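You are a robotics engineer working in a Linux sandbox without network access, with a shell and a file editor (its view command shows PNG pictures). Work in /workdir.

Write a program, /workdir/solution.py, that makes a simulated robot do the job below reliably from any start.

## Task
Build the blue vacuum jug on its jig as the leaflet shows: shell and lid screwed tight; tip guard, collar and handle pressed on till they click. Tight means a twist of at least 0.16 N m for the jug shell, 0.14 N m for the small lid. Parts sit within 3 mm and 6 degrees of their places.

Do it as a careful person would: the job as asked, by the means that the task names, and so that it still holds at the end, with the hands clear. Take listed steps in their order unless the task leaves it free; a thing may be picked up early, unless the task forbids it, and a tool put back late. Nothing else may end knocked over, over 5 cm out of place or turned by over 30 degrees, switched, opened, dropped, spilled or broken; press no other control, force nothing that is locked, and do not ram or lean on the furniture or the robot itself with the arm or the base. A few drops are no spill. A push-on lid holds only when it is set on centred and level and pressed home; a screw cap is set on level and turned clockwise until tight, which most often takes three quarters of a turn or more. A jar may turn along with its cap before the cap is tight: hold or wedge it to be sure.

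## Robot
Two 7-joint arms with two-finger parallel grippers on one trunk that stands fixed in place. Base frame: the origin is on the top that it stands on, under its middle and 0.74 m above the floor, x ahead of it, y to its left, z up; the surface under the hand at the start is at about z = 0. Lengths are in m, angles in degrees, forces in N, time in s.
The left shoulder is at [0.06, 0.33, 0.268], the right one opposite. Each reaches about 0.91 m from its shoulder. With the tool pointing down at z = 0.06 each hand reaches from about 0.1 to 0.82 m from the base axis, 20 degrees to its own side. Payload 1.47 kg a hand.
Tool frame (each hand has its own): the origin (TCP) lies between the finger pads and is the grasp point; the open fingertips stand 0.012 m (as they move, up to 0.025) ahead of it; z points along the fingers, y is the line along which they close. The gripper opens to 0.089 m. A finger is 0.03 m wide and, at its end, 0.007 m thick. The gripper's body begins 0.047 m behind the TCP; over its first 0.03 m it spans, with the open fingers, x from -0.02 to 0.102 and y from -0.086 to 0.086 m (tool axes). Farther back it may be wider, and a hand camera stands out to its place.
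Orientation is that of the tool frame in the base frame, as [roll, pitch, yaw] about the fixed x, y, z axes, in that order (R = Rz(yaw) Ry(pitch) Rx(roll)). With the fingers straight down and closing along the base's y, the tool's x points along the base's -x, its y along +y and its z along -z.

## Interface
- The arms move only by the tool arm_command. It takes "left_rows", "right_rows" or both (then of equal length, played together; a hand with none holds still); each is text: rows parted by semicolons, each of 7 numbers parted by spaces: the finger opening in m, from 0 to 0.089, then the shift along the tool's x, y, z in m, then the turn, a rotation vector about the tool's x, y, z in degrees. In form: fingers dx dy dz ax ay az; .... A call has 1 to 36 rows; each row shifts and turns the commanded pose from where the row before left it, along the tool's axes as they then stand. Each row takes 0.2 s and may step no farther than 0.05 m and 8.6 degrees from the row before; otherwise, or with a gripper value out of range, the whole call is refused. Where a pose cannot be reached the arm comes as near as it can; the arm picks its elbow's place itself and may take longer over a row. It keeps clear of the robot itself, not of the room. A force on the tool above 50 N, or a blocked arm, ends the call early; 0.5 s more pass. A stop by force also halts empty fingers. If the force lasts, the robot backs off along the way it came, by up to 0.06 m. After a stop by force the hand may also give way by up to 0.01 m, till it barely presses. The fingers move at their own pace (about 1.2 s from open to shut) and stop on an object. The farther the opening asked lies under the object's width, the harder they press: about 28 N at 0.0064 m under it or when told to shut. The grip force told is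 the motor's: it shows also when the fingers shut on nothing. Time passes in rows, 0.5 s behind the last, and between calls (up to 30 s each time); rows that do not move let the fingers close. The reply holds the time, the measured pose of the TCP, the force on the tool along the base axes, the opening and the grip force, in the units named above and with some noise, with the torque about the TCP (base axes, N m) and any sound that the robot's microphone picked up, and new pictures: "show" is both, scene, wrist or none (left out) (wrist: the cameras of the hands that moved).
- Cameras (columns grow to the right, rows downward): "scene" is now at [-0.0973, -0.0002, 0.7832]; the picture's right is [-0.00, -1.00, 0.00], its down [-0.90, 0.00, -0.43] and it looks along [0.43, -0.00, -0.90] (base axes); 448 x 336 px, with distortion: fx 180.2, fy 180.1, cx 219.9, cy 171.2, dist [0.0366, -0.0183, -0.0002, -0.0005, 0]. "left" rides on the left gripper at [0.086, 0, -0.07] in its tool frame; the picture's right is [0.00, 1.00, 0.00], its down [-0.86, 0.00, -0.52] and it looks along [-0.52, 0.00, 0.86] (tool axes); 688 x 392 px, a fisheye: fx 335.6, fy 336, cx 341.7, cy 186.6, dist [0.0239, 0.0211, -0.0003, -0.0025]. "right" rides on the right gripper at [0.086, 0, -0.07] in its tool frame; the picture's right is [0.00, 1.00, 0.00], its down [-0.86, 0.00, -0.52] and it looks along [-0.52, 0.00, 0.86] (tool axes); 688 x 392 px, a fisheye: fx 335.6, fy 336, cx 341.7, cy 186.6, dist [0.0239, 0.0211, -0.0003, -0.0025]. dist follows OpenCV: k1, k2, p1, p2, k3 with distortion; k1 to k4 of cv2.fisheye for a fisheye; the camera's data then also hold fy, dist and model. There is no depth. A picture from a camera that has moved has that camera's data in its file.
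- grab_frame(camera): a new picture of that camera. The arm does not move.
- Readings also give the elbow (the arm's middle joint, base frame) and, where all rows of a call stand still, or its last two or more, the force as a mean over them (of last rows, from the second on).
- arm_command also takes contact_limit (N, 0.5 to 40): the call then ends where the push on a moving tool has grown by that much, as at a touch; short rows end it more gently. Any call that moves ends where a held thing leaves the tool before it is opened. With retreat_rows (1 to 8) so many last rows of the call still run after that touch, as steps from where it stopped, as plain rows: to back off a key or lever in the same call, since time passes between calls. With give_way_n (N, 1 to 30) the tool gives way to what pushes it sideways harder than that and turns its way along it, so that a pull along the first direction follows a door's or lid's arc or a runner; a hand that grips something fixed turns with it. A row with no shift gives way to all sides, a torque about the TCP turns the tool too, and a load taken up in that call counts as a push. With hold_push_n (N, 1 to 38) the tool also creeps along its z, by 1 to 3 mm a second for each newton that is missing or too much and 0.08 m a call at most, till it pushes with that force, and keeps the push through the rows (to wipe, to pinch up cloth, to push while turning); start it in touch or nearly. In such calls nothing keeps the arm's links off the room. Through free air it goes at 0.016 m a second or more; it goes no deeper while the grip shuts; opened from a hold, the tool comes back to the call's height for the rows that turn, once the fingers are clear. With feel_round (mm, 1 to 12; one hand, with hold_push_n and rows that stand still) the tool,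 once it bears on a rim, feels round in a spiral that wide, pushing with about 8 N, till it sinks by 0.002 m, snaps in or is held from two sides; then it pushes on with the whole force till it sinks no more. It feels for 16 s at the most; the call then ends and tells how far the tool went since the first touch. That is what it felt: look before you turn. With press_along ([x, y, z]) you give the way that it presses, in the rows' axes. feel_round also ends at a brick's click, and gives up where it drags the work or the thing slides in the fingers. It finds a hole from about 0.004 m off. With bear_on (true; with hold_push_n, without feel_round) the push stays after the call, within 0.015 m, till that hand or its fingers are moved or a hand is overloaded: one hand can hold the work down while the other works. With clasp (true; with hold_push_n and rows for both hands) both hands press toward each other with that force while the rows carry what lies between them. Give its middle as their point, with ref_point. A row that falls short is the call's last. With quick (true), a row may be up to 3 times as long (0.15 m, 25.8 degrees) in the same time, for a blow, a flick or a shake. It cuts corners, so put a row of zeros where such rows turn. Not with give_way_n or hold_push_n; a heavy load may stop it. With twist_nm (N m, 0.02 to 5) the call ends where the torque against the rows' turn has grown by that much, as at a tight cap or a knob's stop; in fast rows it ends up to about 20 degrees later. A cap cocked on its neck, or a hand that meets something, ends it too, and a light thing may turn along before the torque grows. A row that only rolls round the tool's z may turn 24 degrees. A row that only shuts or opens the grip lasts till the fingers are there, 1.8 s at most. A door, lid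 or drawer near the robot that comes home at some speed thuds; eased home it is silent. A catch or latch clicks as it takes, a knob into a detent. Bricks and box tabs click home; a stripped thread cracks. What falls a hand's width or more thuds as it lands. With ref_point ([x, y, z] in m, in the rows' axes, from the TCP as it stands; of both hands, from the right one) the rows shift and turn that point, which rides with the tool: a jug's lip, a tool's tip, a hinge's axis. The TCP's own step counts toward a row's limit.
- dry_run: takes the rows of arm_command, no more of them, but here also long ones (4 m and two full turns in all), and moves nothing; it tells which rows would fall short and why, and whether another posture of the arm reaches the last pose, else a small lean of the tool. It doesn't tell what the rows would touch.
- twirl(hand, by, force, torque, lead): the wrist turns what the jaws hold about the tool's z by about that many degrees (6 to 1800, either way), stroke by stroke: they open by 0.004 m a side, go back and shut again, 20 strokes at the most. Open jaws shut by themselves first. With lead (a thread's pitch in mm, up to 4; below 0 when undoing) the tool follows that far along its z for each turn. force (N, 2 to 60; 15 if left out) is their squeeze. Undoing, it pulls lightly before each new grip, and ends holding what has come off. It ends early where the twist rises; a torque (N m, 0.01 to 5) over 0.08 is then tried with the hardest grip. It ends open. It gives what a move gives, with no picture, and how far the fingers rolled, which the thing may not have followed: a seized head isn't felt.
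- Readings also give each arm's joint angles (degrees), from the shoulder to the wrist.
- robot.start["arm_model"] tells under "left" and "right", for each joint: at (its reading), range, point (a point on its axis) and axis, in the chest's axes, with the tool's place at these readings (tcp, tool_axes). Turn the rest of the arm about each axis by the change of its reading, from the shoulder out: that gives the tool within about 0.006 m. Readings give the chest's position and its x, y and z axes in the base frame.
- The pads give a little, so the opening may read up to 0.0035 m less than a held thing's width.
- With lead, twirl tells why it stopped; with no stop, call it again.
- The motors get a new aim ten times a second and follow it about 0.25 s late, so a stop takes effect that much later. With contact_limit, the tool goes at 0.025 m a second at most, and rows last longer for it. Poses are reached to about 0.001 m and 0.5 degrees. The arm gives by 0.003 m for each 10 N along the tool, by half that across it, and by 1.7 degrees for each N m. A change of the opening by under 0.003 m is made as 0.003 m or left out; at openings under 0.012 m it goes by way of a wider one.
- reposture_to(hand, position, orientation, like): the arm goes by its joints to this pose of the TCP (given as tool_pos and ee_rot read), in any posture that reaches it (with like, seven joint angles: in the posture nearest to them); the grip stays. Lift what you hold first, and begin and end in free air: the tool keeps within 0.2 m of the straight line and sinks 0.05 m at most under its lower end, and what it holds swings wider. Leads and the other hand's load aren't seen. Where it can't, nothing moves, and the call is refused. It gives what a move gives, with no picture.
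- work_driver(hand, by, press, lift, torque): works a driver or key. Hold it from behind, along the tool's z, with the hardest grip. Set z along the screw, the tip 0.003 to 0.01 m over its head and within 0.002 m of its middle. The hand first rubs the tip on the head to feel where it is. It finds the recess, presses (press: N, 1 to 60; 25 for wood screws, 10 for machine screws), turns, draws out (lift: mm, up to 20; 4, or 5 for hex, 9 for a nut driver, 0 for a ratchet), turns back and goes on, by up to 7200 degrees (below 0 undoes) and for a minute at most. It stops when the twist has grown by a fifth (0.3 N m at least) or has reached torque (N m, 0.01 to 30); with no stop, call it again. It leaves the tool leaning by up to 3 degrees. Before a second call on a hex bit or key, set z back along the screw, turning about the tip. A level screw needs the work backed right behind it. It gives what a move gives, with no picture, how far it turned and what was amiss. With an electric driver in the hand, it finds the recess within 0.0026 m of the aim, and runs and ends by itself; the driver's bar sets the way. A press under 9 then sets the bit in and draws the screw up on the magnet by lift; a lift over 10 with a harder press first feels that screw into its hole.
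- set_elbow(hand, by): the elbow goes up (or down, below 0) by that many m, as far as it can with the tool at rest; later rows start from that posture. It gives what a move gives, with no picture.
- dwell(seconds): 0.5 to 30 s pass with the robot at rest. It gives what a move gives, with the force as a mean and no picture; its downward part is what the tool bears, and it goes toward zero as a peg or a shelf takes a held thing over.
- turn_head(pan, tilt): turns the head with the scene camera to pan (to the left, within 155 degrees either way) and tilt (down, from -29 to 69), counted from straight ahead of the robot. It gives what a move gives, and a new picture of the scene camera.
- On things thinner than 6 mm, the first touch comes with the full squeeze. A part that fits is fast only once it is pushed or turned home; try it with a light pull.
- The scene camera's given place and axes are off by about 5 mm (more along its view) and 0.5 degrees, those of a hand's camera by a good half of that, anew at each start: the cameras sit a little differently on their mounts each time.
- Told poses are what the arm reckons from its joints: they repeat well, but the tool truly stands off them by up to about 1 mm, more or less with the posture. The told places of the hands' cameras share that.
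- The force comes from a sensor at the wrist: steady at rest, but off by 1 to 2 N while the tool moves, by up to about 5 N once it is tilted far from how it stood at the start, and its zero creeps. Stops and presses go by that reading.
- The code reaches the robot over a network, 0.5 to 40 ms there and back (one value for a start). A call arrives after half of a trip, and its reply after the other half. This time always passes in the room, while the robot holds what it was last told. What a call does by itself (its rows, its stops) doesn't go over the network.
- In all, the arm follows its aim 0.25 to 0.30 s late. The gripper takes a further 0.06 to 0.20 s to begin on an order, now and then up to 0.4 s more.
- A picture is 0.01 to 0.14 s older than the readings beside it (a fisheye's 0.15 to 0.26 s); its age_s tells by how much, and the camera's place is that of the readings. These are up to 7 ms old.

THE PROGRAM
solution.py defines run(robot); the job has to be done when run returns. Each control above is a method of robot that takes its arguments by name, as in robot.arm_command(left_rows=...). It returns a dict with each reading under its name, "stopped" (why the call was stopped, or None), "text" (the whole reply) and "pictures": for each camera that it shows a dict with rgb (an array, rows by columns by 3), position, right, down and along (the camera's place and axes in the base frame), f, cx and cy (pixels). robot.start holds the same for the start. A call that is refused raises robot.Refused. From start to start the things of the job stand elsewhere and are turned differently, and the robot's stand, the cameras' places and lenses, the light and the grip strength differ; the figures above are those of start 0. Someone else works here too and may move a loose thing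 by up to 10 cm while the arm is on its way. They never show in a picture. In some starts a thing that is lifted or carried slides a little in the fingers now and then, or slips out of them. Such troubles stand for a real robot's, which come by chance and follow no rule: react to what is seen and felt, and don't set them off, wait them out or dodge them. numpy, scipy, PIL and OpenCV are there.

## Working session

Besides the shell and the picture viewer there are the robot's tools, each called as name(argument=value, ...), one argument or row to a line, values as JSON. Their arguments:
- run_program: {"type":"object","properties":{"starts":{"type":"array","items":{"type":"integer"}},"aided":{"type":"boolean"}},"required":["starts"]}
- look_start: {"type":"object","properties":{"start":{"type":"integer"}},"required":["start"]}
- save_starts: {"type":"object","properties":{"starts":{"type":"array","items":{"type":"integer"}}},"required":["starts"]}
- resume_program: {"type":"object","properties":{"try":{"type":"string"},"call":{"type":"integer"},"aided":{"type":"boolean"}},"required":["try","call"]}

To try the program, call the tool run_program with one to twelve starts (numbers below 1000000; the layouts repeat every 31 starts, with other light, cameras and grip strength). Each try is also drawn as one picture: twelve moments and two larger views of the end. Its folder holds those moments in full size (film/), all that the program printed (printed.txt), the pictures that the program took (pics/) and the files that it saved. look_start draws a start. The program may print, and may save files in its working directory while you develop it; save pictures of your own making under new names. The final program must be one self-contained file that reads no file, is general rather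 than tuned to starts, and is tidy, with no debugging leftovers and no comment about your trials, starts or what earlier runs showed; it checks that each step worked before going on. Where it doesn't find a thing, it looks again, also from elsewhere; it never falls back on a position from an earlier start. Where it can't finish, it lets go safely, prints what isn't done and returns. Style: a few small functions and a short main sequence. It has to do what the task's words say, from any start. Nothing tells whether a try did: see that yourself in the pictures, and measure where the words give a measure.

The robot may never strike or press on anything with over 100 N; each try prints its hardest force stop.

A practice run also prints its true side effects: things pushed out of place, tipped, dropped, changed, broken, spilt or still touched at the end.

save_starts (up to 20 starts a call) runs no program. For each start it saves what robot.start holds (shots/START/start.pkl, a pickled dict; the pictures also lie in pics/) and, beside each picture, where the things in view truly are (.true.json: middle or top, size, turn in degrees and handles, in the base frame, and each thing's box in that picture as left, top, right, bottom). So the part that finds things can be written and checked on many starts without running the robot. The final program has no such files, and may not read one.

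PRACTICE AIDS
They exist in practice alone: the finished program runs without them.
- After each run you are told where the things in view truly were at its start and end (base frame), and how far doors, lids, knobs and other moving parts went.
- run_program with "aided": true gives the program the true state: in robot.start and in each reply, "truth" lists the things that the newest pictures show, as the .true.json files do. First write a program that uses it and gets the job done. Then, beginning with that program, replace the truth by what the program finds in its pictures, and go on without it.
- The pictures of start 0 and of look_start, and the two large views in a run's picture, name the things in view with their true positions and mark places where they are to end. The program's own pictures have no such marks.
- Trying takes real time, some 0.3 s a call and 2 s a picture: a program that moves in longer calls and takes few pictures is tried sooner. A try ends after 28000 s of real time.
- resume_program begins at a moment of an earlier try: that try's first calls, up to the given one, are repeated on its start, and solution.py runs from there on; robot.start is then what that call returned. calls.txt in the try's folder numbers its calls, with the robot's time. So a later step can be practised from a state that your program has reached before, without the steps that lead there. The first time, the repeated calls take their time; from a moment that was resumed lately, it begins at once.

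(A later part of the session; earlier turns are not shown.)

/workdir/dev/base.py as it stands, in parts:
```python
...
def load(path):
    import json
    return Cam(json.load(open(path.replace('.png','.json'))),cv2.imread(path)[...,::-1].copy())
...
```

run_program(
  starts=[460,461,462,463,464,465,466,467,468,469,470,471],
)

```text
start 460: the program ran to its end; ended at 1529 s after 966 calls; force stops 1, the hardest at 50 N; side effects: none; picture: runs/105_start460/film.png
truly, at the start (base frame, m): small base cap middle [0.095, 0.125, 0.01], turned -117.0 degrees; rubber cushion middle [0.176, 0.354, 0.006], turned -30.0 degrees; glass liner middle [0.405, 0.28, 0.072], turned -90.0 degrees; neck gasket middle [0.28, 0.372, 0.006], turned -160.0 degrees; trim ring middle [0.125, -0.051, 0.002], turned -100.0 degrees; short strainer middle [0.137, -0.207, 0.021], turned -161.0 degrees; tip guard middle [0.421, 0.127, 0.006], turned 21.0 degrees; jug shell middle [0.332, 0.153, 0.068], turned -115.0 degrees; spout collar middle [0.416, -0.13, 0.018], turned -127.0 degrees; jug handle middle [0.415, -0.251, 0.064], turned 90.0 degrees; small lid middle [0.235, -0.145, 0.016], turned 105.0 degrees; leaflet middle [0.584, 0.035, 0.133], turned -90.0 degrees
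truly, at the end (base frame, m): small base cap middle [0.28, 0.01, 0.022], turned 85.0 degrees; trim ring middle [0.28, 0.01, 0.146], turned -160.0 degrees; jug shell middle [0.28, 0.01, 0.092], turned 95.0 degrees; spout collar middle [0.28, 0.011, 0.167], turned -90.0 degrees; jug handle middle [0.28, 0.068, 0.132], turned -90.0 degrees; small lid middle [0.28, 0.017, 0.188], turned -90.0 degrees
moving the cushion to a free place
moving the strainer to a free place
strainer: the right hand did not get there (stopped in row 3 (right hand): the held thing left the tool; the commanded pose is now the measured one)
moving the strainer to a free place
strainer: the right hand did not get there (stopped in row 4 (right hand): the held thing left the tool; the commanded pose is now the measured one)
moving the strainer to a free place
strainer: the right hand did not get there (stopped in row 4 (right hand): the held thing left the tool; the commanded pose is now the measured one)
moving the strainer to a free place
strainer: the right hand did not get there (stopped in row 4 (right hand): the held thing left the tool; the commanded pose is now the measured one)
moving the strainer to a free place
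collar: the right hand did not get there (stopped in row 3 (right hand): the held thing left the tool; the commanded pose is now the measured one)
the jug is built

start 461: the program ran to its end; ended at 1044 s after 707 calls; force stops 0; side effects: none; picture: runs/105_start461/film.png
truly, at the start (base frame, m): small base cap middle [0.198, 0.053, 0.01], turned 107.0 degrees; rubber cushion middle [0.5, 0.165, 0.006], turned -131.0 degrees; glass liner middle [0.367, 0.392, 0.068], turned -155.0 degrees; neck gasket middle [0.332, 0.15, 0.006], turned -158.0 degrees; trim ring middle [0.223, -0.291, 0.002], turned -35.0 degrees; short strainer middle [0.156, -0.121, 0.021], turned -73.0 degrees; tip guard middle [0.159, 0.205, 0.006], turned -105.0 degrees; jug shell middle [0.423, -0.003, 0.043], turned 9.0 degrees; spout collar middle [0.399, -0.155, 0.018], turned 82.0 degrees; jug handle middle [0.415, -0.351, 0.064], turned 90.0 degrees; small lid middle [0.26, -0.411, 0.016], turned 1.0 degrees; leaflet middle [0.584, -0.09, 0.133], turned -90.0 degrees
truly, at the end (base frame, m): small base cap middle [0.28, -0.09, 0.022], turned 85.0 degrees; trim ring middle [0.28, -0.09, 0.146], turned 2.0 degrees; short strainer middle [0.28, -0.091, 0.15], turned -47.0 degrees; jug shell middle [0.28, -0.09, 0.092], turned 83.0 degrees; spout collar middle [0.28, -0.089, 0.167], turned -90.0 degrees; jug handle middle [0.28, -0.032, 0.132], turned -90.0 degrees; small lid middle [0.28, -0.083, 0.188], turned -91.0 degrees
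moving the shell to a free place
trim ring: the fingers stand at 54.0 mm, not at 60.8
the jug is built

start 462: the program ran to its end; ended at 1765 s after 1166 calls; force stops 1, the hardest at 50 N; side effects: none; picture: runs/105_start462/film.png
truly, at the start (base frame, m): small base cap middle [0.117, -0.037, 0.01], turned -170.0 degrees; rubber cushion middle [0.405, 0.07, 0.006], turned 83.0 degrees; glass liner middle [0.316, 0.103, 0.068], turned 160.0 degrees; neck gasket middle [0.301, 0.191, 0.006], turned -106.0 degrees; trim ring middle [0.388, -0.225, 0.002], turned 157.0 degrees; short strainer middle [0.222, -0.23, 0.021], turned -155.0 degrees; tip guard middle [0.212, 0.012, 0.006], turned -108.0 degrees; jug shell middle [0.092, 0.175, 0.043], turned 163.0 degrees; spout collar middle [0.416, -0.097, 0.018], turned -64.0 degrees; jug handle middle [0.415, -0.351, 0.064], turned 90.0 degrees; small lid middle [0.307, -0.459, 0.016], turned 5.0 degrees; leaflet middle [0.584, -0.09, 0.133], turned -90.0 degrees
truly, at the end (base frame, m): small base cap middle [0.28, -0.09, 0.022], turned -154.0 degrees; trim ring middle [0.28, -0.089, 0.146], turned -177.0 degrees; short strainer middle [0.281, -0.089, 0.15], turned -135.0 degrees; jug shell middle [0.28, -0.09, 0.092], turned 158.0 degrees; spout collar middle [0.28, -0.089, 0.167], turned -89.0 degrees; jug handle middle [0.279, -0.032, 0.132], turned -89.0 degrees; small lid middle [0.28, -0.083, 0.188], turned -91.0 degrees
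moving the shell to a free place
handle: the right hand did not get there (stopped in row 10 (right hand): the held thing left the tool; the commanded pose is now the measured one)
moving the handle to a free place
moving the handle to a free place
handle: the left hand did not get there (stopped (left hand): the held thing left the tool; the commanded pose is now the measured one)
moving the handle to a free place
the jug stands turned by -2 degrees
the jug is built

start 463: the program ran to its end; ended at 992 s after 700 calls; force stops 1, the hardest at 50 N; side effects: none; picture: runs/105_start463/film.png
truly, at the start (base frame, m): small base cap middle [0.141, 0.021, 0.01], turned -76.0 degrees; rubber cushion middle [0.194, 0.373, 0.006], turned -171.0 degrees; glass liner middle [0.47, 0.324, 0.068], turned 14.0 degrees; neck gasket middle [0.172, 0.153, 0.006], turned 4.0 degrees; trim ring middle [0.353, -0.399, 0.002], turned 177.0 degrees; short strainer middle [0.399, -0.028, 0.021], turned 172.0 degrees; tip guard middle [0.233, 0.241, 0.006], turned -113.0 degrees; jug shell middle [0.403, 0.154, 0.043], turned -14.0 degrees; spout collar middle [0.362, -0.127, 0.018], turned -113.0 degrees; jug handle middle [0.415, -0.251, 0.064], turned 90.0 degrees; small lid middle [0.178, -0.132, 0.016], turned -116.0 degrees; leaflet middle [0.584, 0.01, 0.133], turned -90.0 degrees
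truly, at the end (base frame, m): small base cap middle [0.28, 0.01, 0.022], turned -94.0 degrees; trim ring middle [0.28, 0.01, 0.146], turned -123.0 degrees; jug shell middle [0.28, 0.01, 0.092], turned 157.0 degrees; spout collar middle [0.28, 0.011, 0.167], turned -89.0 degrees; jug handle middle [0.279, 0.068, 0.132], turned -89.0 degrees; small lid middle [0.28, 0.017, 0.188], turned -90.0 degrees
moving the cushion to a free place
moving the shell to a free place
moving the shell to a free place
the jug is built

start 464: the program ran to its end; ended at 1218 s after 826 calls; force stops 0; side effects: none; picture: runs/105_start464/film.png
truly, at the start (base frame, m): small base cap middle [0.087, 0.091, 0.01], turned -180.0 degrees; rubber cushion middle [0.201, 0.27, 0.006], turned 27.0 degrees; glass liner middle [0.375, -0.01, 0.044], turned 102.0 degrees; neck gasket middle [0.266, 0.384, 0.006], turned 33.0 degrees; trim ring middle [0.184, 0.109, 0.002], turned 162.0 degrees; short strainer middle [0.502, -0.27, 0.021], turned 69.0 degrees; tip guard middle [0.424, 0.392, 0.006], turned -144.0 degrees; jug shell middle [0.315, 0.146, 0.043], turned -169.0 degrees; spout collar middle [0.274, -0.209, 0.018], turned 84.0 degrees; jug handle middle [0.365, -0.301, 0.064], turned 90.0 degrees; small lid middle [0.265, -0.323, 0.016], turned 153.0 degrees; leaflet middle [0.52, -0.007, 0.133], turned -92.0 degrees
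truly, at the end (base frame, m): small base cap middle [0.23, -0.04, 0.022], turned 145.0 degrees; trim ring middle [0.23, -0.04, 0.146], turned 161.0 degrees; jug shell middle [0.23, -0.04, 0.092], turned -102.0 degrees; spout collar middle [0.23, -0.039, 0.167], turned -91.0 degrees; jug handle middle [0.231, 0.018, 0.132], turned -90.0 degrees; small lid middle [0.23, -0.033, 0.188], turned -89.0 degrees
moving the liner to a free place
moving the shell to a free place
moving the strainer to a free place
moving the lid to a free place
liner: it is not seen in its place
the jug is built

start 465: the program ran to its end; ended at 991 s after 673 calls; force stops 0; side effects: none; picture: runs/105_start465/film.png
truly, at the start (base frame, m): small base cap middle [0.16, 0.216, 0.01], turned -117.0 degrees; rubber cushion middle [0.395, -0.102, 0.006], turned -141.0 degrees; glass liner middle [0.225, 0.063, 0.068], turned -109.0 degrees; neck gasket middle [0.329, 0.274, 0.006], turned 102.0 degrees; trim ring middle [0.103, -0.168, 0.002], turned -49.0 degrees; short strainer middle [0.126, -0.071, 0.021], turned 15.0 degrees; tip guard middle [0.19, -0.008, 0.006], turned -40.0 degrees; jug shell middle [0.393, 0.097, 0.043], turned 67.0 degrees; spout collar middle [0.326, -0.294, 0.018], turned 28.0 degrees; jug handle middle [0.415, -0.351, 0.064], turned 90.0 degrees; small lid middle [0.364, -0.434, 0.016], turned 177.0 degrees; leaflet middle [0.584, -0.09, 0.133], turned -90.0 degrees
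truly, at the end (base frame, m): small base cap middle [0.28, -0.09, 0.022], turned 25.0 degrees; trim ring middle [0.28, -0.09, 0.146], turned -171.0 degrees; jug shell middle [0.28, -0.09, 0.092], turned 26.0 degrees; spout collar middle [0.28, -0.089, 0.167], turned -91.0 degrees; jug handle middle [0.281, -0.032, 0.132], turned -91.0 degrees; small lid middle [0.28, -0.083, 0.188], turned -91.0 degrees
moving the shell to a free place
trim ring: there is no way to it
trim ring: there is no way to it
moving the trim ring to a free place
the jug is built

start 466: the program ran to its end; ended at 1294 s after 893 calls; force stops 0; side effects: none; picture: runs/105_start466/film.png
truly, at the start (base frame, m): small base cap middle [0.163, -0.002, 0.01], turned 58.0 degrees; rubber cushion middle [0.286, 0.254, 0.006], turned 0.0 degrees; glass liner middle [0.398, 0.279, 0.068], turned 47.0 degrees; neck gasket middle [0.221, 0.381, 0.006], turned -89.0 degrees; trim ring middle [0.083, 0.211, 0.002], turned -74.0 degrees; short strainer middle [0.365, -0.067, 0.021], turned 26.0 degrees; tip guard middle [0.258, 0.305, 0.006], turned -119.0 degrees; jug shell middle [0.431, 0.091, 0.042], turned 51.0 degrees; spout collar middle [0.155, -0.128, 0.018], turned 179.0 degrees; jug handle middle [0.415, -0.151, 0.064], turned 90.0 degrees; small lid middle [0.398, -0.268, 0.016], turned -138.0 degrees; leaflet middle [0.584, 0.11, 0.133], turned -90.0 degrees
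truly, at the end (base frame, m): small base cap middle [0.28, 0.11, 0.022], turned 85.0 degrees; trim ring middle [0.28, 0.109, 0.146], turned -44.0 degrees; jug shell middle [0.28, 0.11, 0.092], turned -131.0 degrees; spout collar middle [0.28, 0.111, 0.167], turned -88.0 degrees; jug handle middle [0.278, 0.168, 0.132], turned -88.0 degrees; small lid middle [0.28, 0.117, 0.188], turned -90.0 degrees
moving the tip guard to a free place
moving the shell to a free place
shell: it is not where it was
moving the shell to a free place
moving the trim ring to a free place
liner: it is not where it was
the jug stands turned by -2 degrees
the jug stands turned by -2 degrees
the jug stands turned by -2 degrees
the jug is built

start 467: the program ran to its end; ended at 1118 s after 762 calls; force stops 0; side effects: none; picture: runs/105_start467/film.png
truly, at the start (base frame, m): small base cap middle [0.156, 0.213, 0.01], turned 122.0 degrees; rubber cushion middle [0.232, 0.354, 0.006], turned 27.0 degrees; glass liner middle [0.356, 0.448, 0.068], turned -151.0 degrees; neck gasket middle [0.358, 0.022, 0.006], turned 89.0 degrees; trim ring middle [0.199, -0.096, 0.002], turned -42.0 degrees; short strainer middle [0.105, -0.142, 0.021], turned 133.0 degrees; tip guard middle [0.412, 0.342, 0.006], turned 133.0 degrees; jug shell middle [0.302, 0.2, 0.043], turned -162.0 degrees; spout collar middle [0.322, -0.13, 0.018], turned -133.0 degrees; jug handle middle [0.365, -0.251, 0.064], turned 90.0 degrees; small lid middle [0.213, -0.346, 0.016], turned -66.0 degrees; leaflet middle [0.534, 0.01, 0.133], turned -90.0 degrees
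truly, at the end (base frame, m): small base cap middle [0.23, 0.01, 0.022], turned -155.0 degrees; trim ring middle [0.23, 0.01, 0.146], turned -13.0 degrees; jug shell middle [0.23, 0.01, 0.092], turned -106.0 degrees; spout collar middle [0.23, 0.011, 0.167], turned -89.0 degrees; jug handle middle [0.229, 0.068, 0.132], turned -89.0 degrees; small lid middle [0.23, 0.017, 0.188], turned -90.0 degrees
moving the cushion to a free place
moving the shell to a free place
moving the lid to a free place
lid: the fingers stand at 52.1 mm, not at 59.0
moving the lid to a free place
the jug stands turned by -2 degrees
the jug is built

start 468: the program ran to its end; ended at 1116 s after 741 calls; force stops 0; side effects: none; picture: runs/105_start468/film.png
truly, at the start (base frame, m): small base cap middle [0.08, 0.223, 0.01], turned -84.0 degrees; rubber cushion middle [0.197, 0.48, 0.006], turned -112.0 degrees; glass liner middle [0.167, 0.405, 0.068], turned 179.0 degrees; neck gasket middle [0.282, 0.255, 0.006], turned 69.0 degrees; trim ring middle [0.137, 0.004, 0.002], turned 45.0 degrees; short strainer middle [0.288, -0.186, 0.021], turned -115.0 degrees; tip guard middle [0.383, 0.201, 0.006], turned 60.0 degrees; jug shell middle [0.342, 0.116, 0.045], turned 12.0 degrees; spout collar middle [0.266, -0.031, 0.018], turned 14.0 degrees; jug handle middle [0.365, -0.151, 0.064], turned 90.0 degrees; small lid middle [0.379, -0.291, 0.016], turned 162.0 degrees; leaflet middle [0.534, 0.132, 0.133], turned -90.0 degrees
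truly, at the end (base frame, m): small base cap middle [0.23, 0.11, 0.022], turned -95.0 degrees; trim ring middle [0.23, 0.11, 0.146], turned 104.0 degrees; jug shell middle [0.23, 0.11, 0.092], turned 161.0 degrees; spout collar middle [0.23, 0.111, 0.167], turned -89.0 degrees; jug handle middle [0.229, 0.168, 0.132], turned -89.0 degrees; small lid middle [0.23, 0.117, 0.188], turned -91.0 degrees; leaflet middle [0.534, 0.132, 0.133], turned -90.0 degrees
moving the cushion to a free place
moving the shell to a free place
moving the shell to a free place
moving the base cap to a free place
the jug is built

start 469: the program ran to its end; ended at 1271 s after 831 calls; force stops 1, the hardest at 50 N; side effects: none; picture: runs/105_start469/film.png
truly, at the start (base frame, m): small base cap middle [0.131, 0.078, 0.01], turned 16.0 degrees; rubber cushion middle [0.587, 0.367, 0.006], turned -42.0 degrees; glass liner middle [0.281, 0.297, 0.068], turned -161.0 degrees; neck gasket middle [0.33, 0.384, 0.006], turned -86.0 degrees; trim ring middle [0.346, -0.421, 0.002], turned -159.0 degrees; short strainer middle [0.351, -0.102, 0.021], turned 91.0 degrees; tip guard middle [0.162, 0.239, 0.006], turned 0.0 degrees; jug shell middle [0.363, 0.152, 0.068], turned -79.0 degrees; spout collar middle [0.384, 0.001, 0.018], turned 55.0 degrees; jug handle middle [0.415, -0.251, 0.064], turned 90.0 degrees; small lid middle [0.26, -0.114, 0.016], turned -123.0 degrees; leaflet middle [0.551, 0.098, 0.133], turned -91.0 degrees
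truly, at the end (base frame, m): small base cap middle [0.28, 0.01, 0.022], turned 25.0 degrees; trim ring middle [0.281, 0.01, 0.146], turned -76.0 degrees; jug shell middle [0.28, 0.01, 0.092], turned 125.0 degrees; spout collar middle [0.28, 0.011, 0.167], turned -92.0 degrees; jug handle middle [0.282, 0.068, 0.132], turned -92.0 degrees; small lid middle [0.28, 0.017, 0.188], turned -91.0 degrees; leaflet middle [0.552, 0.097, 0.133], turned -91.0 degrees
moving the tip guard to a free place
moving the cushion to a free place
shell: the right hand did not get there (stopped (right hand): the held thing left the tool; the commanded pose is now the measured one)
moving the shell to a free place
the jug is built

start 470: the program ran to its end; ended at 1641 s after 1078 calls; force stops 0; side effects: none; picture: runs/105_start470/film.png
truly, at the start (base frame, m): small base cap middle [0.271, 0.355, 0.01], turned 90.0 degrees; rubber cushion middle [0.179, 0.428, 0.006], turned 152.0 degrees; glass liner middle [0.333, 0.591, 0.068], turned -101.0 degrees; neck gasket middle [0.106, 0.45, 0.006], turned -148.0 degrees; trim ring middle [0.318, -0.178, 0.002], turned 105.0 degrees; short strainer middle [0.15, -0.013, 0.021], turned 127.0 degrees; tip guard middle [0.265, 0.471, 0.006], turned 167.0 degrees; jug shell middle [0.405, 0.274, 0.043], turned 68.0 degrees; spout collar middle [0.411, 0.069, 0.018], turned 97.0 degrees; jug handle middle [0.415, -0.051, 0.064], turned 90.0 degrees; small lid middle [0.324, -0.057, 0.016], turned -3.0 degrees; leaflet middle [0.584, 0.21, 0.133], turned -90.0 degrees
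truly, at the end (base frame, m): small base cap middle [0.28, 0.21, 0.022], turned 85.0 degrees; trim ring middle [0.28, 0.21, 0.146], turned 136.0 degrees; jug shell middle [0.28, 0.21, 0.092], turned 168.0 degrees; spout collar middle [0.28, 0.211, 0.167], turned -91.0 degrees; jug handle middle [0.281, 0.268, 0.132], turned -91.0 degrees; small lid middle [0.28, 0.217, 0.188], turned -91.0 degrees; leaflet middle [0.584, 0.21, 0.133], turned -90.0 degrees
moving the cushion to a free place
cushion: it is not where it was
moving the cushion to a free place
moving the gasket to a free place
gasket: the left hand did not get there (stopped (left hand): the held thing left the tool; the commanded pose is now the measured one)
moving the shell to a free place
moving the base cap to a free place
shell: the left hand did not get there (stopped in row 4 (left hand): the held thing left the tool; the commanded pose is now the measured one)
strainer: the left hand did not get there (stopped (left hand): the held thing left the tool; the commanded pose is now the measured one)
moving the strainer to a free place
moving the strainer to a free place
lid: the fingers stand at 53.2 mm, not at 59.0
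the jug is built

start 471: the program ran to its end; ended at 1069 s after 729 calls; force stops 0; side effects: none; picture: runs/105_start471/film.png
truly, at the start (base frame, m): small base cap middle [0.357, 0.224, 0.01], turned 176.0 degrees; rubber cushion middle [0.122, 0.202, 0.006], turned -57.0 degrees; glass liner middle [0.216, 0.276, 0.068], turned -113.0 degrees; neck gasket middle [0.178, 0.408, 0.006], turned -147.0 degrees; trim ring middle [0.095, -0.074, 0.002], turned -51.0 degrees; short strainer middle [0.101, 0.064, 0.021], turned 77.0 degrees; tip guard middle [0.395, 0.09, 0.006], turned -21.0 degrees; jug shell middle [0.468, 0.409, 0.043], turned 111.0 degrees; spout collar middle [0.254, -0.131, 0.018], turned -135.0 degrees; jug handle middle [0.365, -0.201, 0.064], turned 90.0 degrees; small lid middle [0.138, -0.183, 0.016], turned -53.0 degrees; leaflet middle [0.534, 0.06, 0.133], turned -90.0 degrees
truly, at the end (base frame, m): small base cap middle [0.23, 0.06, 0.022], turned -154.0 degrees; trim ring middle [0.23, 0.06, 0.146], turned 9.0 degrees; jug shell middle [0.23, 0.06, 0.092], turned 116.0 degrees; spout collar middle [0.23, 0.061, 0.167], turned -90.0 degrees; jug handle middle [0.23, 0.118, 0.132], turned -90.0 degrees; small lid middle [0.23, 0.067, 0.188], turned -90.0 degrees
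moving the cushion to a free place
moving the shell to a free place
cushion: the fingers stand at 32.8 mm, not at 34.8
the jug is built
```

```bash
cd /workdir && cmp solution.py dev/final_candidate5.py && echo same && wc solution.py && ls runs | tail -15 && ls runs/105_start460
```

```text
same
  2201  13764 109774 solution.py
102_start458
102_start459
104_start455
105_start460
105_start461
105_start462
105_start463
105_start464
105_start465
105_start466
105_start467
105_start468
105_start469
105_start470
105_start471
calls.txt
film
film.png
pics
printed.txt
solution.py
```

View /workdir/runs/105_start460/film.png

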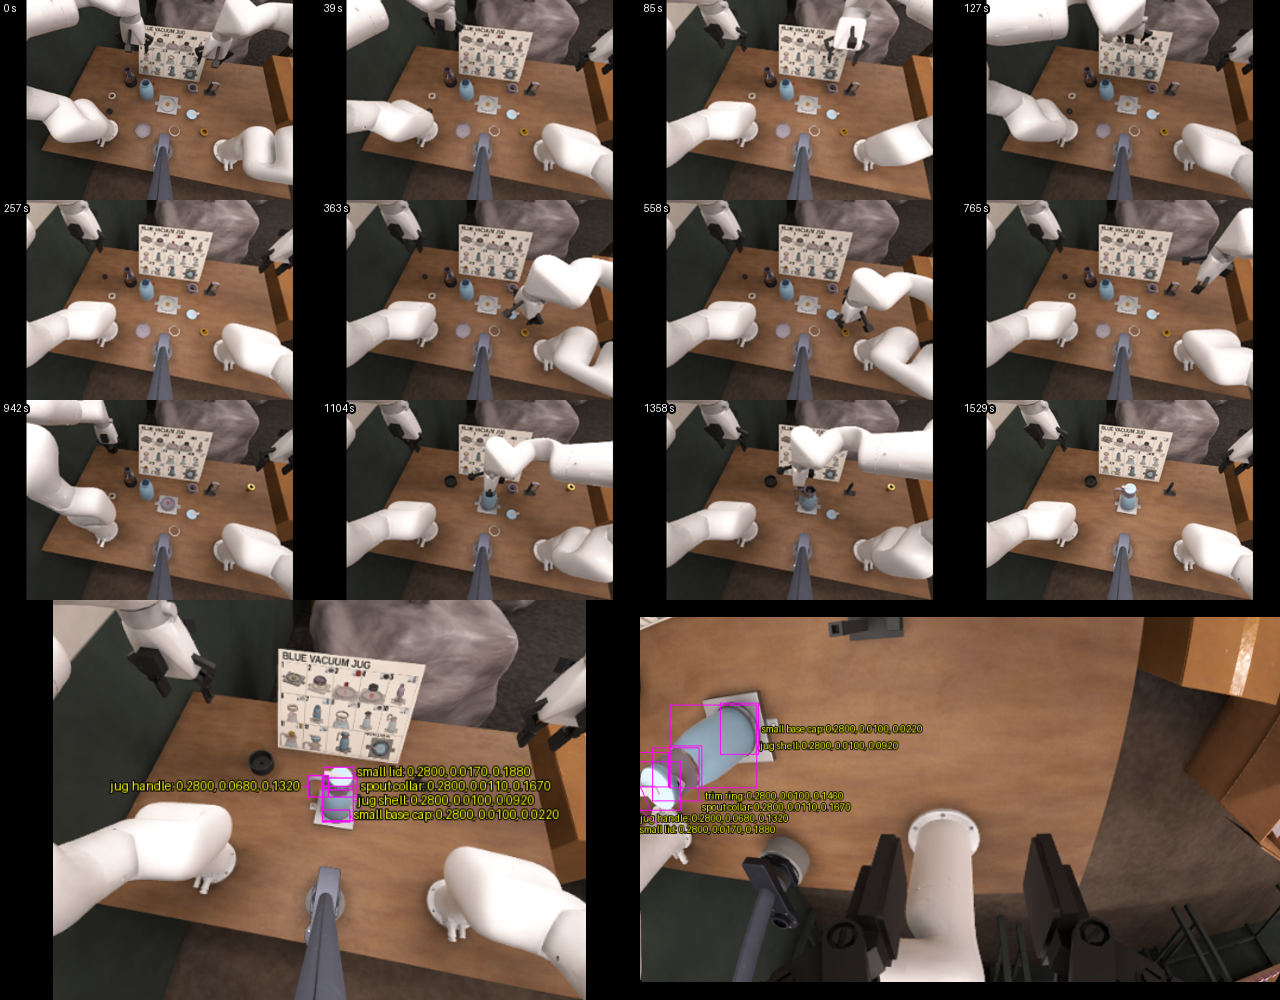

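View /workdir/runs/105_start470/film.png

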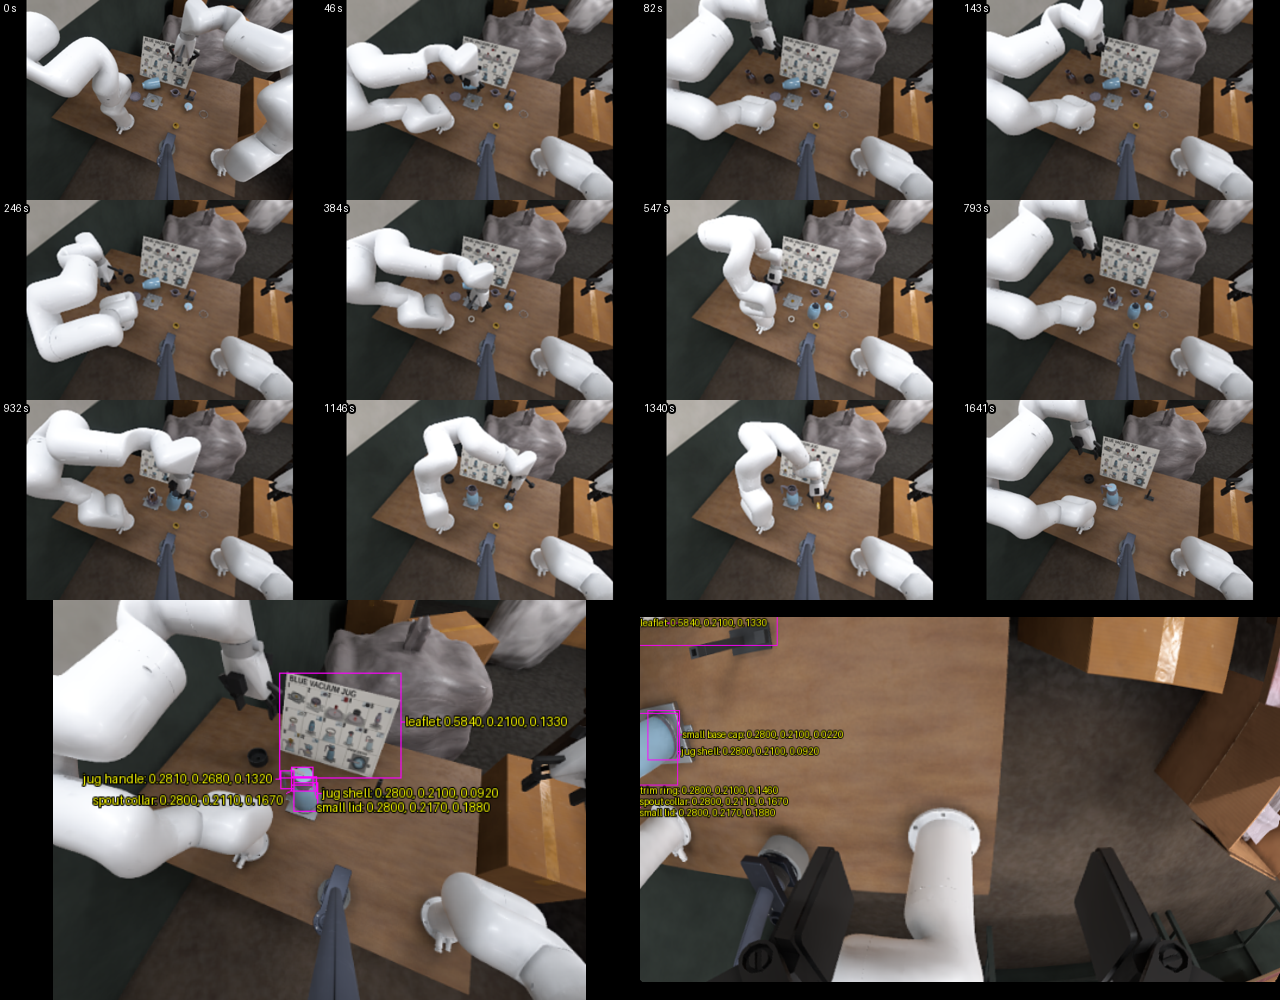

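```bash
cd /workdir && for s in 460 461 462 463 464 465 466 467 468 469 470 471; do echo "== $s"; cmp runs/105_start$s/solution.py solution.py; cat runs/105_start$s/printed.txt | tail -25; done; grep -n '#' solution.py | head -80
```

```text
== 460
moving the cushion to a free place
moving the strainer to a free place
strainer: the right hand did not get there (stopped in row 3 (right hand): the held thing left the tool; the commanded pose is now the measured one)
moving the strainer to a free place
strainer: the right hand did not get there (stopped in row 4 (right hand): the held thing left the tool; the commanded pose is now the measured one)
moving the strainer to a free place
strainer: the right hand did not get there (stopped in row 4 (right hand): the held thing left the tool; the commanded pose is now the measured one)
moving the strainer to a free place
strainer: the right hand did not get there (stopped in row 4 (right hand): the held thing left the tool; the commanded pose is now the measured one)
moving the strainer to a free place
collar: the right hand did not get there (stopped in row 3 (right hand): the held thing left the tool; the commanded pose is now the measured one)
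the jug is built
== 461
moving the shell to a free place
trim ring: the fingers stand at 54.0 mm, not at 60.8
the jug is built
== 462
moving the shell to a free place
handle: the right hand did not get there (stopped in row 10 (right hand): the held thing left the tool; the commanded pose is now the measured one)
moving the handle to a free place
moving the handle to a free place
handle: the left hand did not get there (stopped (left hand): the held thing left the tool; the commanded pose is now the measured one)
moving the handle to a free place
the jug stands turned by -2 degrees
the jug is built
== 463
moving the cushion to a free place
moving the shell to a free place
moving the shell to a free place
the jug is built
== 464
moving the liner to a free place
moving the shell to a free place
moving the strainer to a free place
moving the lid to a free place
liner: it is not seen in its place
the jug is built
== 465
moving the shell to a free place
trim ring: there is no way to it
trim ring: there is no way to it
moving the trim ring to a free place
the jug is built
== 466
moving the tip guard to a free place
moving the shell to a free place
shell: it is not where it was
moving the shell to a free place
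moving the trim ring to a free place
liner: it is not where it was
the jug stands turned by -2 degrees
the jug stands turned by -2 degrees
the jug stands turned by -2 degrees
the jug is built
== 467
moving the cushion to a free place
moving the shell to a free place
moving the lid to a free place
lid: the fingers stand at 52.1 mm, not at 59.0
moving the lid to a free place
the jug stands turned by -2 degrees
the jug is built
== 468
moving the cushion to a free place
moving the shell to a free place
moving the shell to a free place
moving the base cap to a free place
the jug is built
== 469
moving the tip guard to a free place
moving the cushion to a free place
shell: the right hand did not get there (stopped (right hand): the held thing left the tool; the commanded pose is now the measured one)
moving the shell to a free place
the jug is built
== 470
moving the cushion to a free place
cushion: it is not where it was
moving the cushion to a free place
moving the gasket to a free place
gasket: the left hand did not get there (stopped (left hand): the held thing left the tool; the commanded pose is now the measured one)
moving the shell to a free place
moving the base cap to a free place
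shell: the left hand did not get there (stopped in row 4 (left hand): the held thing left the tool; the commanded pose is now the measured one)
strainer: the left hand did not get there (stopped (left hand): the held thing left the tool; the commanded pose is now the measured one)
moving the strainer to a free place
moving the strainer to a free place
lid: the fingers stand at 53.2 mm, not at 59.0
the jug is built
== 471
moving the cushion to a free place
moving the shell to a free place
cushion: the fingers stand at 32.8 mm, not at 34.8
the jug is built
31:# ---------------------------------------------------------------- geometry
226:# ---------------------------------------------------------------- the things on the bench
358:# ---------------------------------------------------------------- seeing
742:# ---------------------------------------------------------------- arms
746:GIRTH = np.array([(0, -0.034, 0, 0.018), (0, 0.034, 0, 0.018)])  # the robot keeps these balls off its columns too
1144:# ---------------------------------------------------------------- the work cell
1368:# ---------------------------------------------------------------- the leaflet's steps
1509:        if "snap" not in arm.cell.heard:  # the jolt of a click may trip the force stop
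1649:# ---------------------------------------------------------------- planning
1806:# ---------------------------------------------------------------- handling
2024:    if seen and part is LINER:  # it may lean a little on the cushion, which the gasket has to allow for
2026:    if seen and part is COLLAR:  # the handle has to follow its socket
```

```bash
cd /workdir && sed -n 226,357p solution.py | cut -c1-130; ls shots | head -3; f=$(ls shots/*/pics/*scene*.true.json shots/*/*scene*.true.json 2>/dev/null | head -1); echo $f; python3 -c "
import json,sys
d=json.load(open('$f'))
for t in (d if isinstance(d,list) else d.get('things',d)):
    print(t if isinstance(t,str) else {k:t[k] for k in list(t)[:3]})
"
```

```text
# ---------------------------------------------------------------- the things on the bench

def smooth(*corners):
    """A rounded run of a section through the given (radius, height) corners."""
    radii, heights = np.array(corners, float).T
    steps = np.linspace(heights[0], heights[-1], int((heights[-1] - heights[0]) / 2))
    return list(zip(PchipInterpolator(heights, radii)(steps), steps))


def tube(inner, outer, height):
    section = [(inner, 0), (outer, 0), (outer, height), (inner, height)]
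    return Shape(section, rims=section[1:])


def oblong(x0, x1, half, z):
    return [(x1, -half, z), (x0, -half, z), (x0, half, z), (x1, half, z), (x1, -half, z)]


def lying(height, tilt):
    return Pose([0, 0, height * MM], turn("y", tilt))


@dataclass(eq=False)
class Thing:
    """What a thing looks like. A tint is the log colour from above less the bench's, as brightness, blue and green;
    `sheen` widens it. `tumbled` lists other ways to rest than upright, each with its tint. `plain` is the least share
    of its edges that a picture of it shows, and `likely` the likeness that ends a hunt for it. Where edges of the jug
    could pass for it, `core` gives the radius and height of a circle inside it, and how blue that may look."""
    name: str
    shape: Shape
    tint: tuple
    sheen: float = 1.0
    tumbled: tuple = ()
    headings: range = range(1)
    plain: float = 0.55
    likely: float = 0.34
    reversible: bool = False
    core: tuple = ()

    @property
    def span(self):
        """How high it may stand, any way up."""
        return max(self.shape.height, min(2 * self.shape.radius, 0.09))

    def middle(self, pose):
        return pose.apply(self.shape.middle)

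    def least(self, pose):
        return self.plain * (0.73 if pose.tilt > 45 else 1)

    def settled(self, pose):
        """The plainest pose that looks like the given one: level and on the bench where it nearly is."""
        middle = self.middle(pose)
        if len(self.headings) == 1:
            axis = pose.R[:, 2] * (-1 if self.reversible and pose.tilt > 90 else 1)
            pose = Pose(R=turn("z", heading(axis)) @ turn("y", math.degrees(math.acos(axis[2]))))
        R = turn("z", pose.yaw) if pose.tilt < 3 else pose.R
        if middle[2] < self.shape.depth(R) + 2.5 * MM:
            middle[2] = self.shape.depth(R)
        return Pose(middle - R @ self.shape.middle, R)

    def solid(self, pose):
        if self is LEAFLET:
            return polyhedron(pose, [(-0.866, 0, 0.5, 0.004), (1, 0, 0, 0.2), (0, 1, 0, 0.217), (0, -1, 0, 0.217),
                                     (0, 0, 1, 0.27)])
        return self.shape.at(pose)


ANY_WAY, NEARLY = range(0, 360, 5), range(-9, 10, 3)
LEAFLET = Thing("leaflet", Shape(
    lines=[[(153, -210, 265), (0, -210, 0), (0, 210, 0), (153, 210, 265)]]), (0.3, 0.2, 0.03), sheen=2,
    headings=range(-12, 13, 4))
JIG = Thing("jig", Shape(
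    blocks=[[(-60, 60), (-60, 60), (0, 12)], [(-12, 12), (-82, 82), (0, 3)]],
    lines=[oblong(-60, 60, 60, 12)] + [[(y, x, z) for x, y, z in oblong(s * 82.3, s * 62, 12, 3)[:4]]
                                       for s in (-1, 1)]),
    (0.62, 0.39, 0.02), headings=range(-40, 41, 5))
CUP = Thing("cup", Shape(
    [(7, 0), (40.7, 0), (40.7, 33), (36.5, 33), (36.5, 12), (7, 12)],
    rims=[(40.7, 0), (40.7, 33), (36.5, 33)]), (-0.57, 0.44, 0), sheen=2, plain=0.5)
STAND = Thing("handle stand", Shape(
    blocks=[[(-37, 37), (-20, 20), (0, 4)], [(9.5, 23.4), (-7.8, 7.8), (0, 103)], [(-34, -18), (-9, 9), (0, 14)]],
    lines=[oblong(-36.8, 36.8, 20, 4)] + [[(x, y, 10), (x, y, 103)] for x in (9.5, 23.4) for y in (-7.8, 7.8)]),
    (-0.38, 0.36, -0.01), sheen=1.5, headings=ANY_WAY)
CAP = Thing("base cap", Shape(
    [(0, 0), (18, 0), (18, 7), (38, 7), (38, 0), (44, 0), (44, 12), (39.5, 12), (39.5, 20), (37.2, 20), (37.2, 10),
     (0, 10)], rims=[(44, 12), (39.5, 20.1), (37.2, 20.1), (37.2, 10.3), (42, 0), (38, 0), (18, 0), (13, 0)]),
    (0.29, 0.47, -0.05))
GUARD = Thing("tip guard", tube(4.8, 7.45, 11.1), (-0.36, -0.39, -0.28), sheen=3, plain=0.3, reversible=True)
CUSHION = Thing("cushion", tube(7.9, 18.1, 11.7), (-0.49, 0.35, -0.01), reversible=True)
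LINER = Thing("liner", Shape(
    [(0, 0), (3.5, 0), (3.5, 8), *smooth((24, 8), (29, 14), (34, 23), (34.8, 30), (34.8, 68), (31.8, 86), (26.2, 100),
                                         (19.2, 111)), (19.2, 135.8), (15.3, 135.8), (15.3, 100), (0, 100)],
    rims=[(19.2, 135.8), (15.3, 135.8)]),
    (-0.45, 0.54, -0.11), sheen=1.5, likely=0.18,
    tumbled=((lying(35.5, 92), (0.12, 0.41, -0.04)), (lying(26.5, 75.2), (0.12, 0.41, -0.04))))
GASKET = Thing("gasket", Shape(
    [(19.2, 0), (22.2, 0), (22.2, 11), (14.6, 11), (14.6, 8.5), (19.2, 8.5)],
    rims=[(19.2, 0), (22.2, 0), (22.2, 11), (14.6, 11)]), (0.07, 0.22, 0))
SHELL = Thing("shell", Shape(
    [(42, 0), *smooth((44, 0), (44.2, 30), (43.4, 60), (41.2, 85), (36.8, 104), (30.3, 120.7)),
     (25.2, 120.7), (25.2, 136.4), (22.5, 136.4), (22.5, 117), (33, 104), (40, 60)],
    rims=[(44, 0), (41.8, 0), (30.3, 120.7), (25.2, 136.4), (22.5, 136.4)]),
    (-0.31, 0.77, 0.02), sheen=2, likely=0.3, tumbled=((lying(47.7, 93.6), (0.52, 0.69, 0.04)),))
RING = Thing("trim ring", Shape(
    [(26.3, 0), (31, 0), (31, 4.3), (26.3, 4.3)], rims=[(26.3, 4.3), (31, 4.3)]),
    (0.14, 0.07, -0.01), reversible=True, core=(28.6, 2.2, 0.68))
COLLAR = Thing("collar", Shape(
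    [(26, 0), (30.6, 0), (29.7, 8), (29.7, 35), (22.5, 35), (22.5, 14), (15.5, 14), (15.5, 11), (26, 11)],
    rims=[(30.6, 0.2), (29.7, 35), (22.5, 35), (26, 0)],
    blocks=[[(-44, -28), (-7.8, 7.8), (12, 25)], [(20, 38), (-7, 7), (27, 36)]],
    lines=[[(25.4, -15.5, 35), (43.9, 0, 35.6), (25.4, 15.5, 35)], oblong(-44, -30, 7.9, 25.1)[:4],
           oblong(-40.7, -32.5, 4.1, 25.1)]), (-0.14, 0.38, -0.05), headings=ANY_WAY)
HANDLE = Thing("handle", Shape(
    blocks=[[(-10, 27), (-6.5, 6.5), (105.8, 114)], [(-26, -19.5), (-6.5, 6.5), (16, 97)],
            [(-19.5, -10), (-6.5, 6.5), (97, 106.5)], [(17, 24.1), (-3.6, 3.6), (95, 106)]],
    lines=[oblong(-26.3, -19.3, 6.9, 16), [(27.3, y, z) for z, y, _ in oblong(106, 114.1, 6.9, 0)],
           oblong(16.8, 24.3, 3.8, 94.7), *([(x, y, 94.7), (x, y, 105)] for x in (16.8, 24.3) for y in (-3.8, 3.8))],
    spine=[(26.7, 0, 110), *(circle(22, 0, 24)[6:13, [0, 2, 1]] + [-1, 0, 88]), (-23, 0, 16)]),
    (-0.38, 0.36, -0.01), headings=ANY_WAY, plain=0.7, likely=0.3)
STRAINER = Thing("strainer", Shape(
    [(0, 0), (13, 0), (14, 40), (21.2, 40), (21.2, 42), (12.5, 42), (12, 2), (0, 2)],
    rims=[(13, 0), (21.2, 42), (12.5, 42)]), (-0.3, -0.4, 0.17), sheen=4, core=(17, 41, 0.35))
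LID = Thing("lid", Shape(
    [(0, 0), (21, 0), (21, 13), (30.1, 13), (30.1, 25), (0, 25)], rims=[(30.1, 14.5), (30.1, 25.1), (20, 0)],
    blocks=[[(-44, 3), (-7, 7), (25, 27)], [(-44, -30), (-7, 7), (27, 31)]],
    lines=[[(-40, -7, 31.3), (3.7, -7, 27), (3.7, 7, 27), (-40, 7, 31.3)], [(-44.3, -3, 31.3), (-44.3, 3, 31.3)]]),
    (0.67, 0.57, 0.02), headings=ANY_WAY)
IN_CUP, ON_STAND = Pose(4.5 * MM * UP), Pose([-3.8 * MM, 0, 0])
PEG = np.array([20.4 * MM, 0, 0])


0
1
10
shots/0/pics/000_scene.true.json
{'name': 'small base cap', 'centre': [0.16, 0.216, 0.01], 'size': [0.087, 0.087, 0.02]}
{'name': 'rubber cushion', 'centre': [0.395, -0.102, 0.006], 'size': [0.036, 0.036, 0.012]}
{'name': 'glass liner', 'centre': [0.225, 0.063, 0.068], 'size': [0.07, 0.07, 0.136]}
{'name': 'neck gasket', 'centre': [0.329, 0.274, 0.006], 'size': [0.044, 0.044, 0.011]}
{'name': 'trim ring', 'centre': [0.103, -0.168, 0.002], 'size': [0.061, 0.061, 0.005]}
{'name': 'short strainer', 'centre': [0.126, -0.071, 0.021], 'size': [0.042, 0.042, 0.042]}
{'name': 'tip guard', 'centre': [0.19, -0.008, 0.006], 'size': [0.015, 0.015, 0.011]}
{'name': 'jug shell', 'centre': [0.393, 0.097, 0.043], 'size': [0.088, 0.088, 0.136]}
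{'name': 'spout collar', 'centre': [0.326, -0.294, 0.018], 'size': [0.086, 0.06, 0.035]}
{'name': 'jug handle', 'centre': [0.415, -0.351, 0.064], 'size': [0.054, 0.015, 0.099]}
{'name': 'small lid', 'centre': [0.364, -0.434, 0.016], 'size': [0.073, 0.059, 0.032]}
{'name': 'leaflet', 'centre': [0.584, -0.09, 0.133], 'size': [0.42, 0.193, 0.265]}
```

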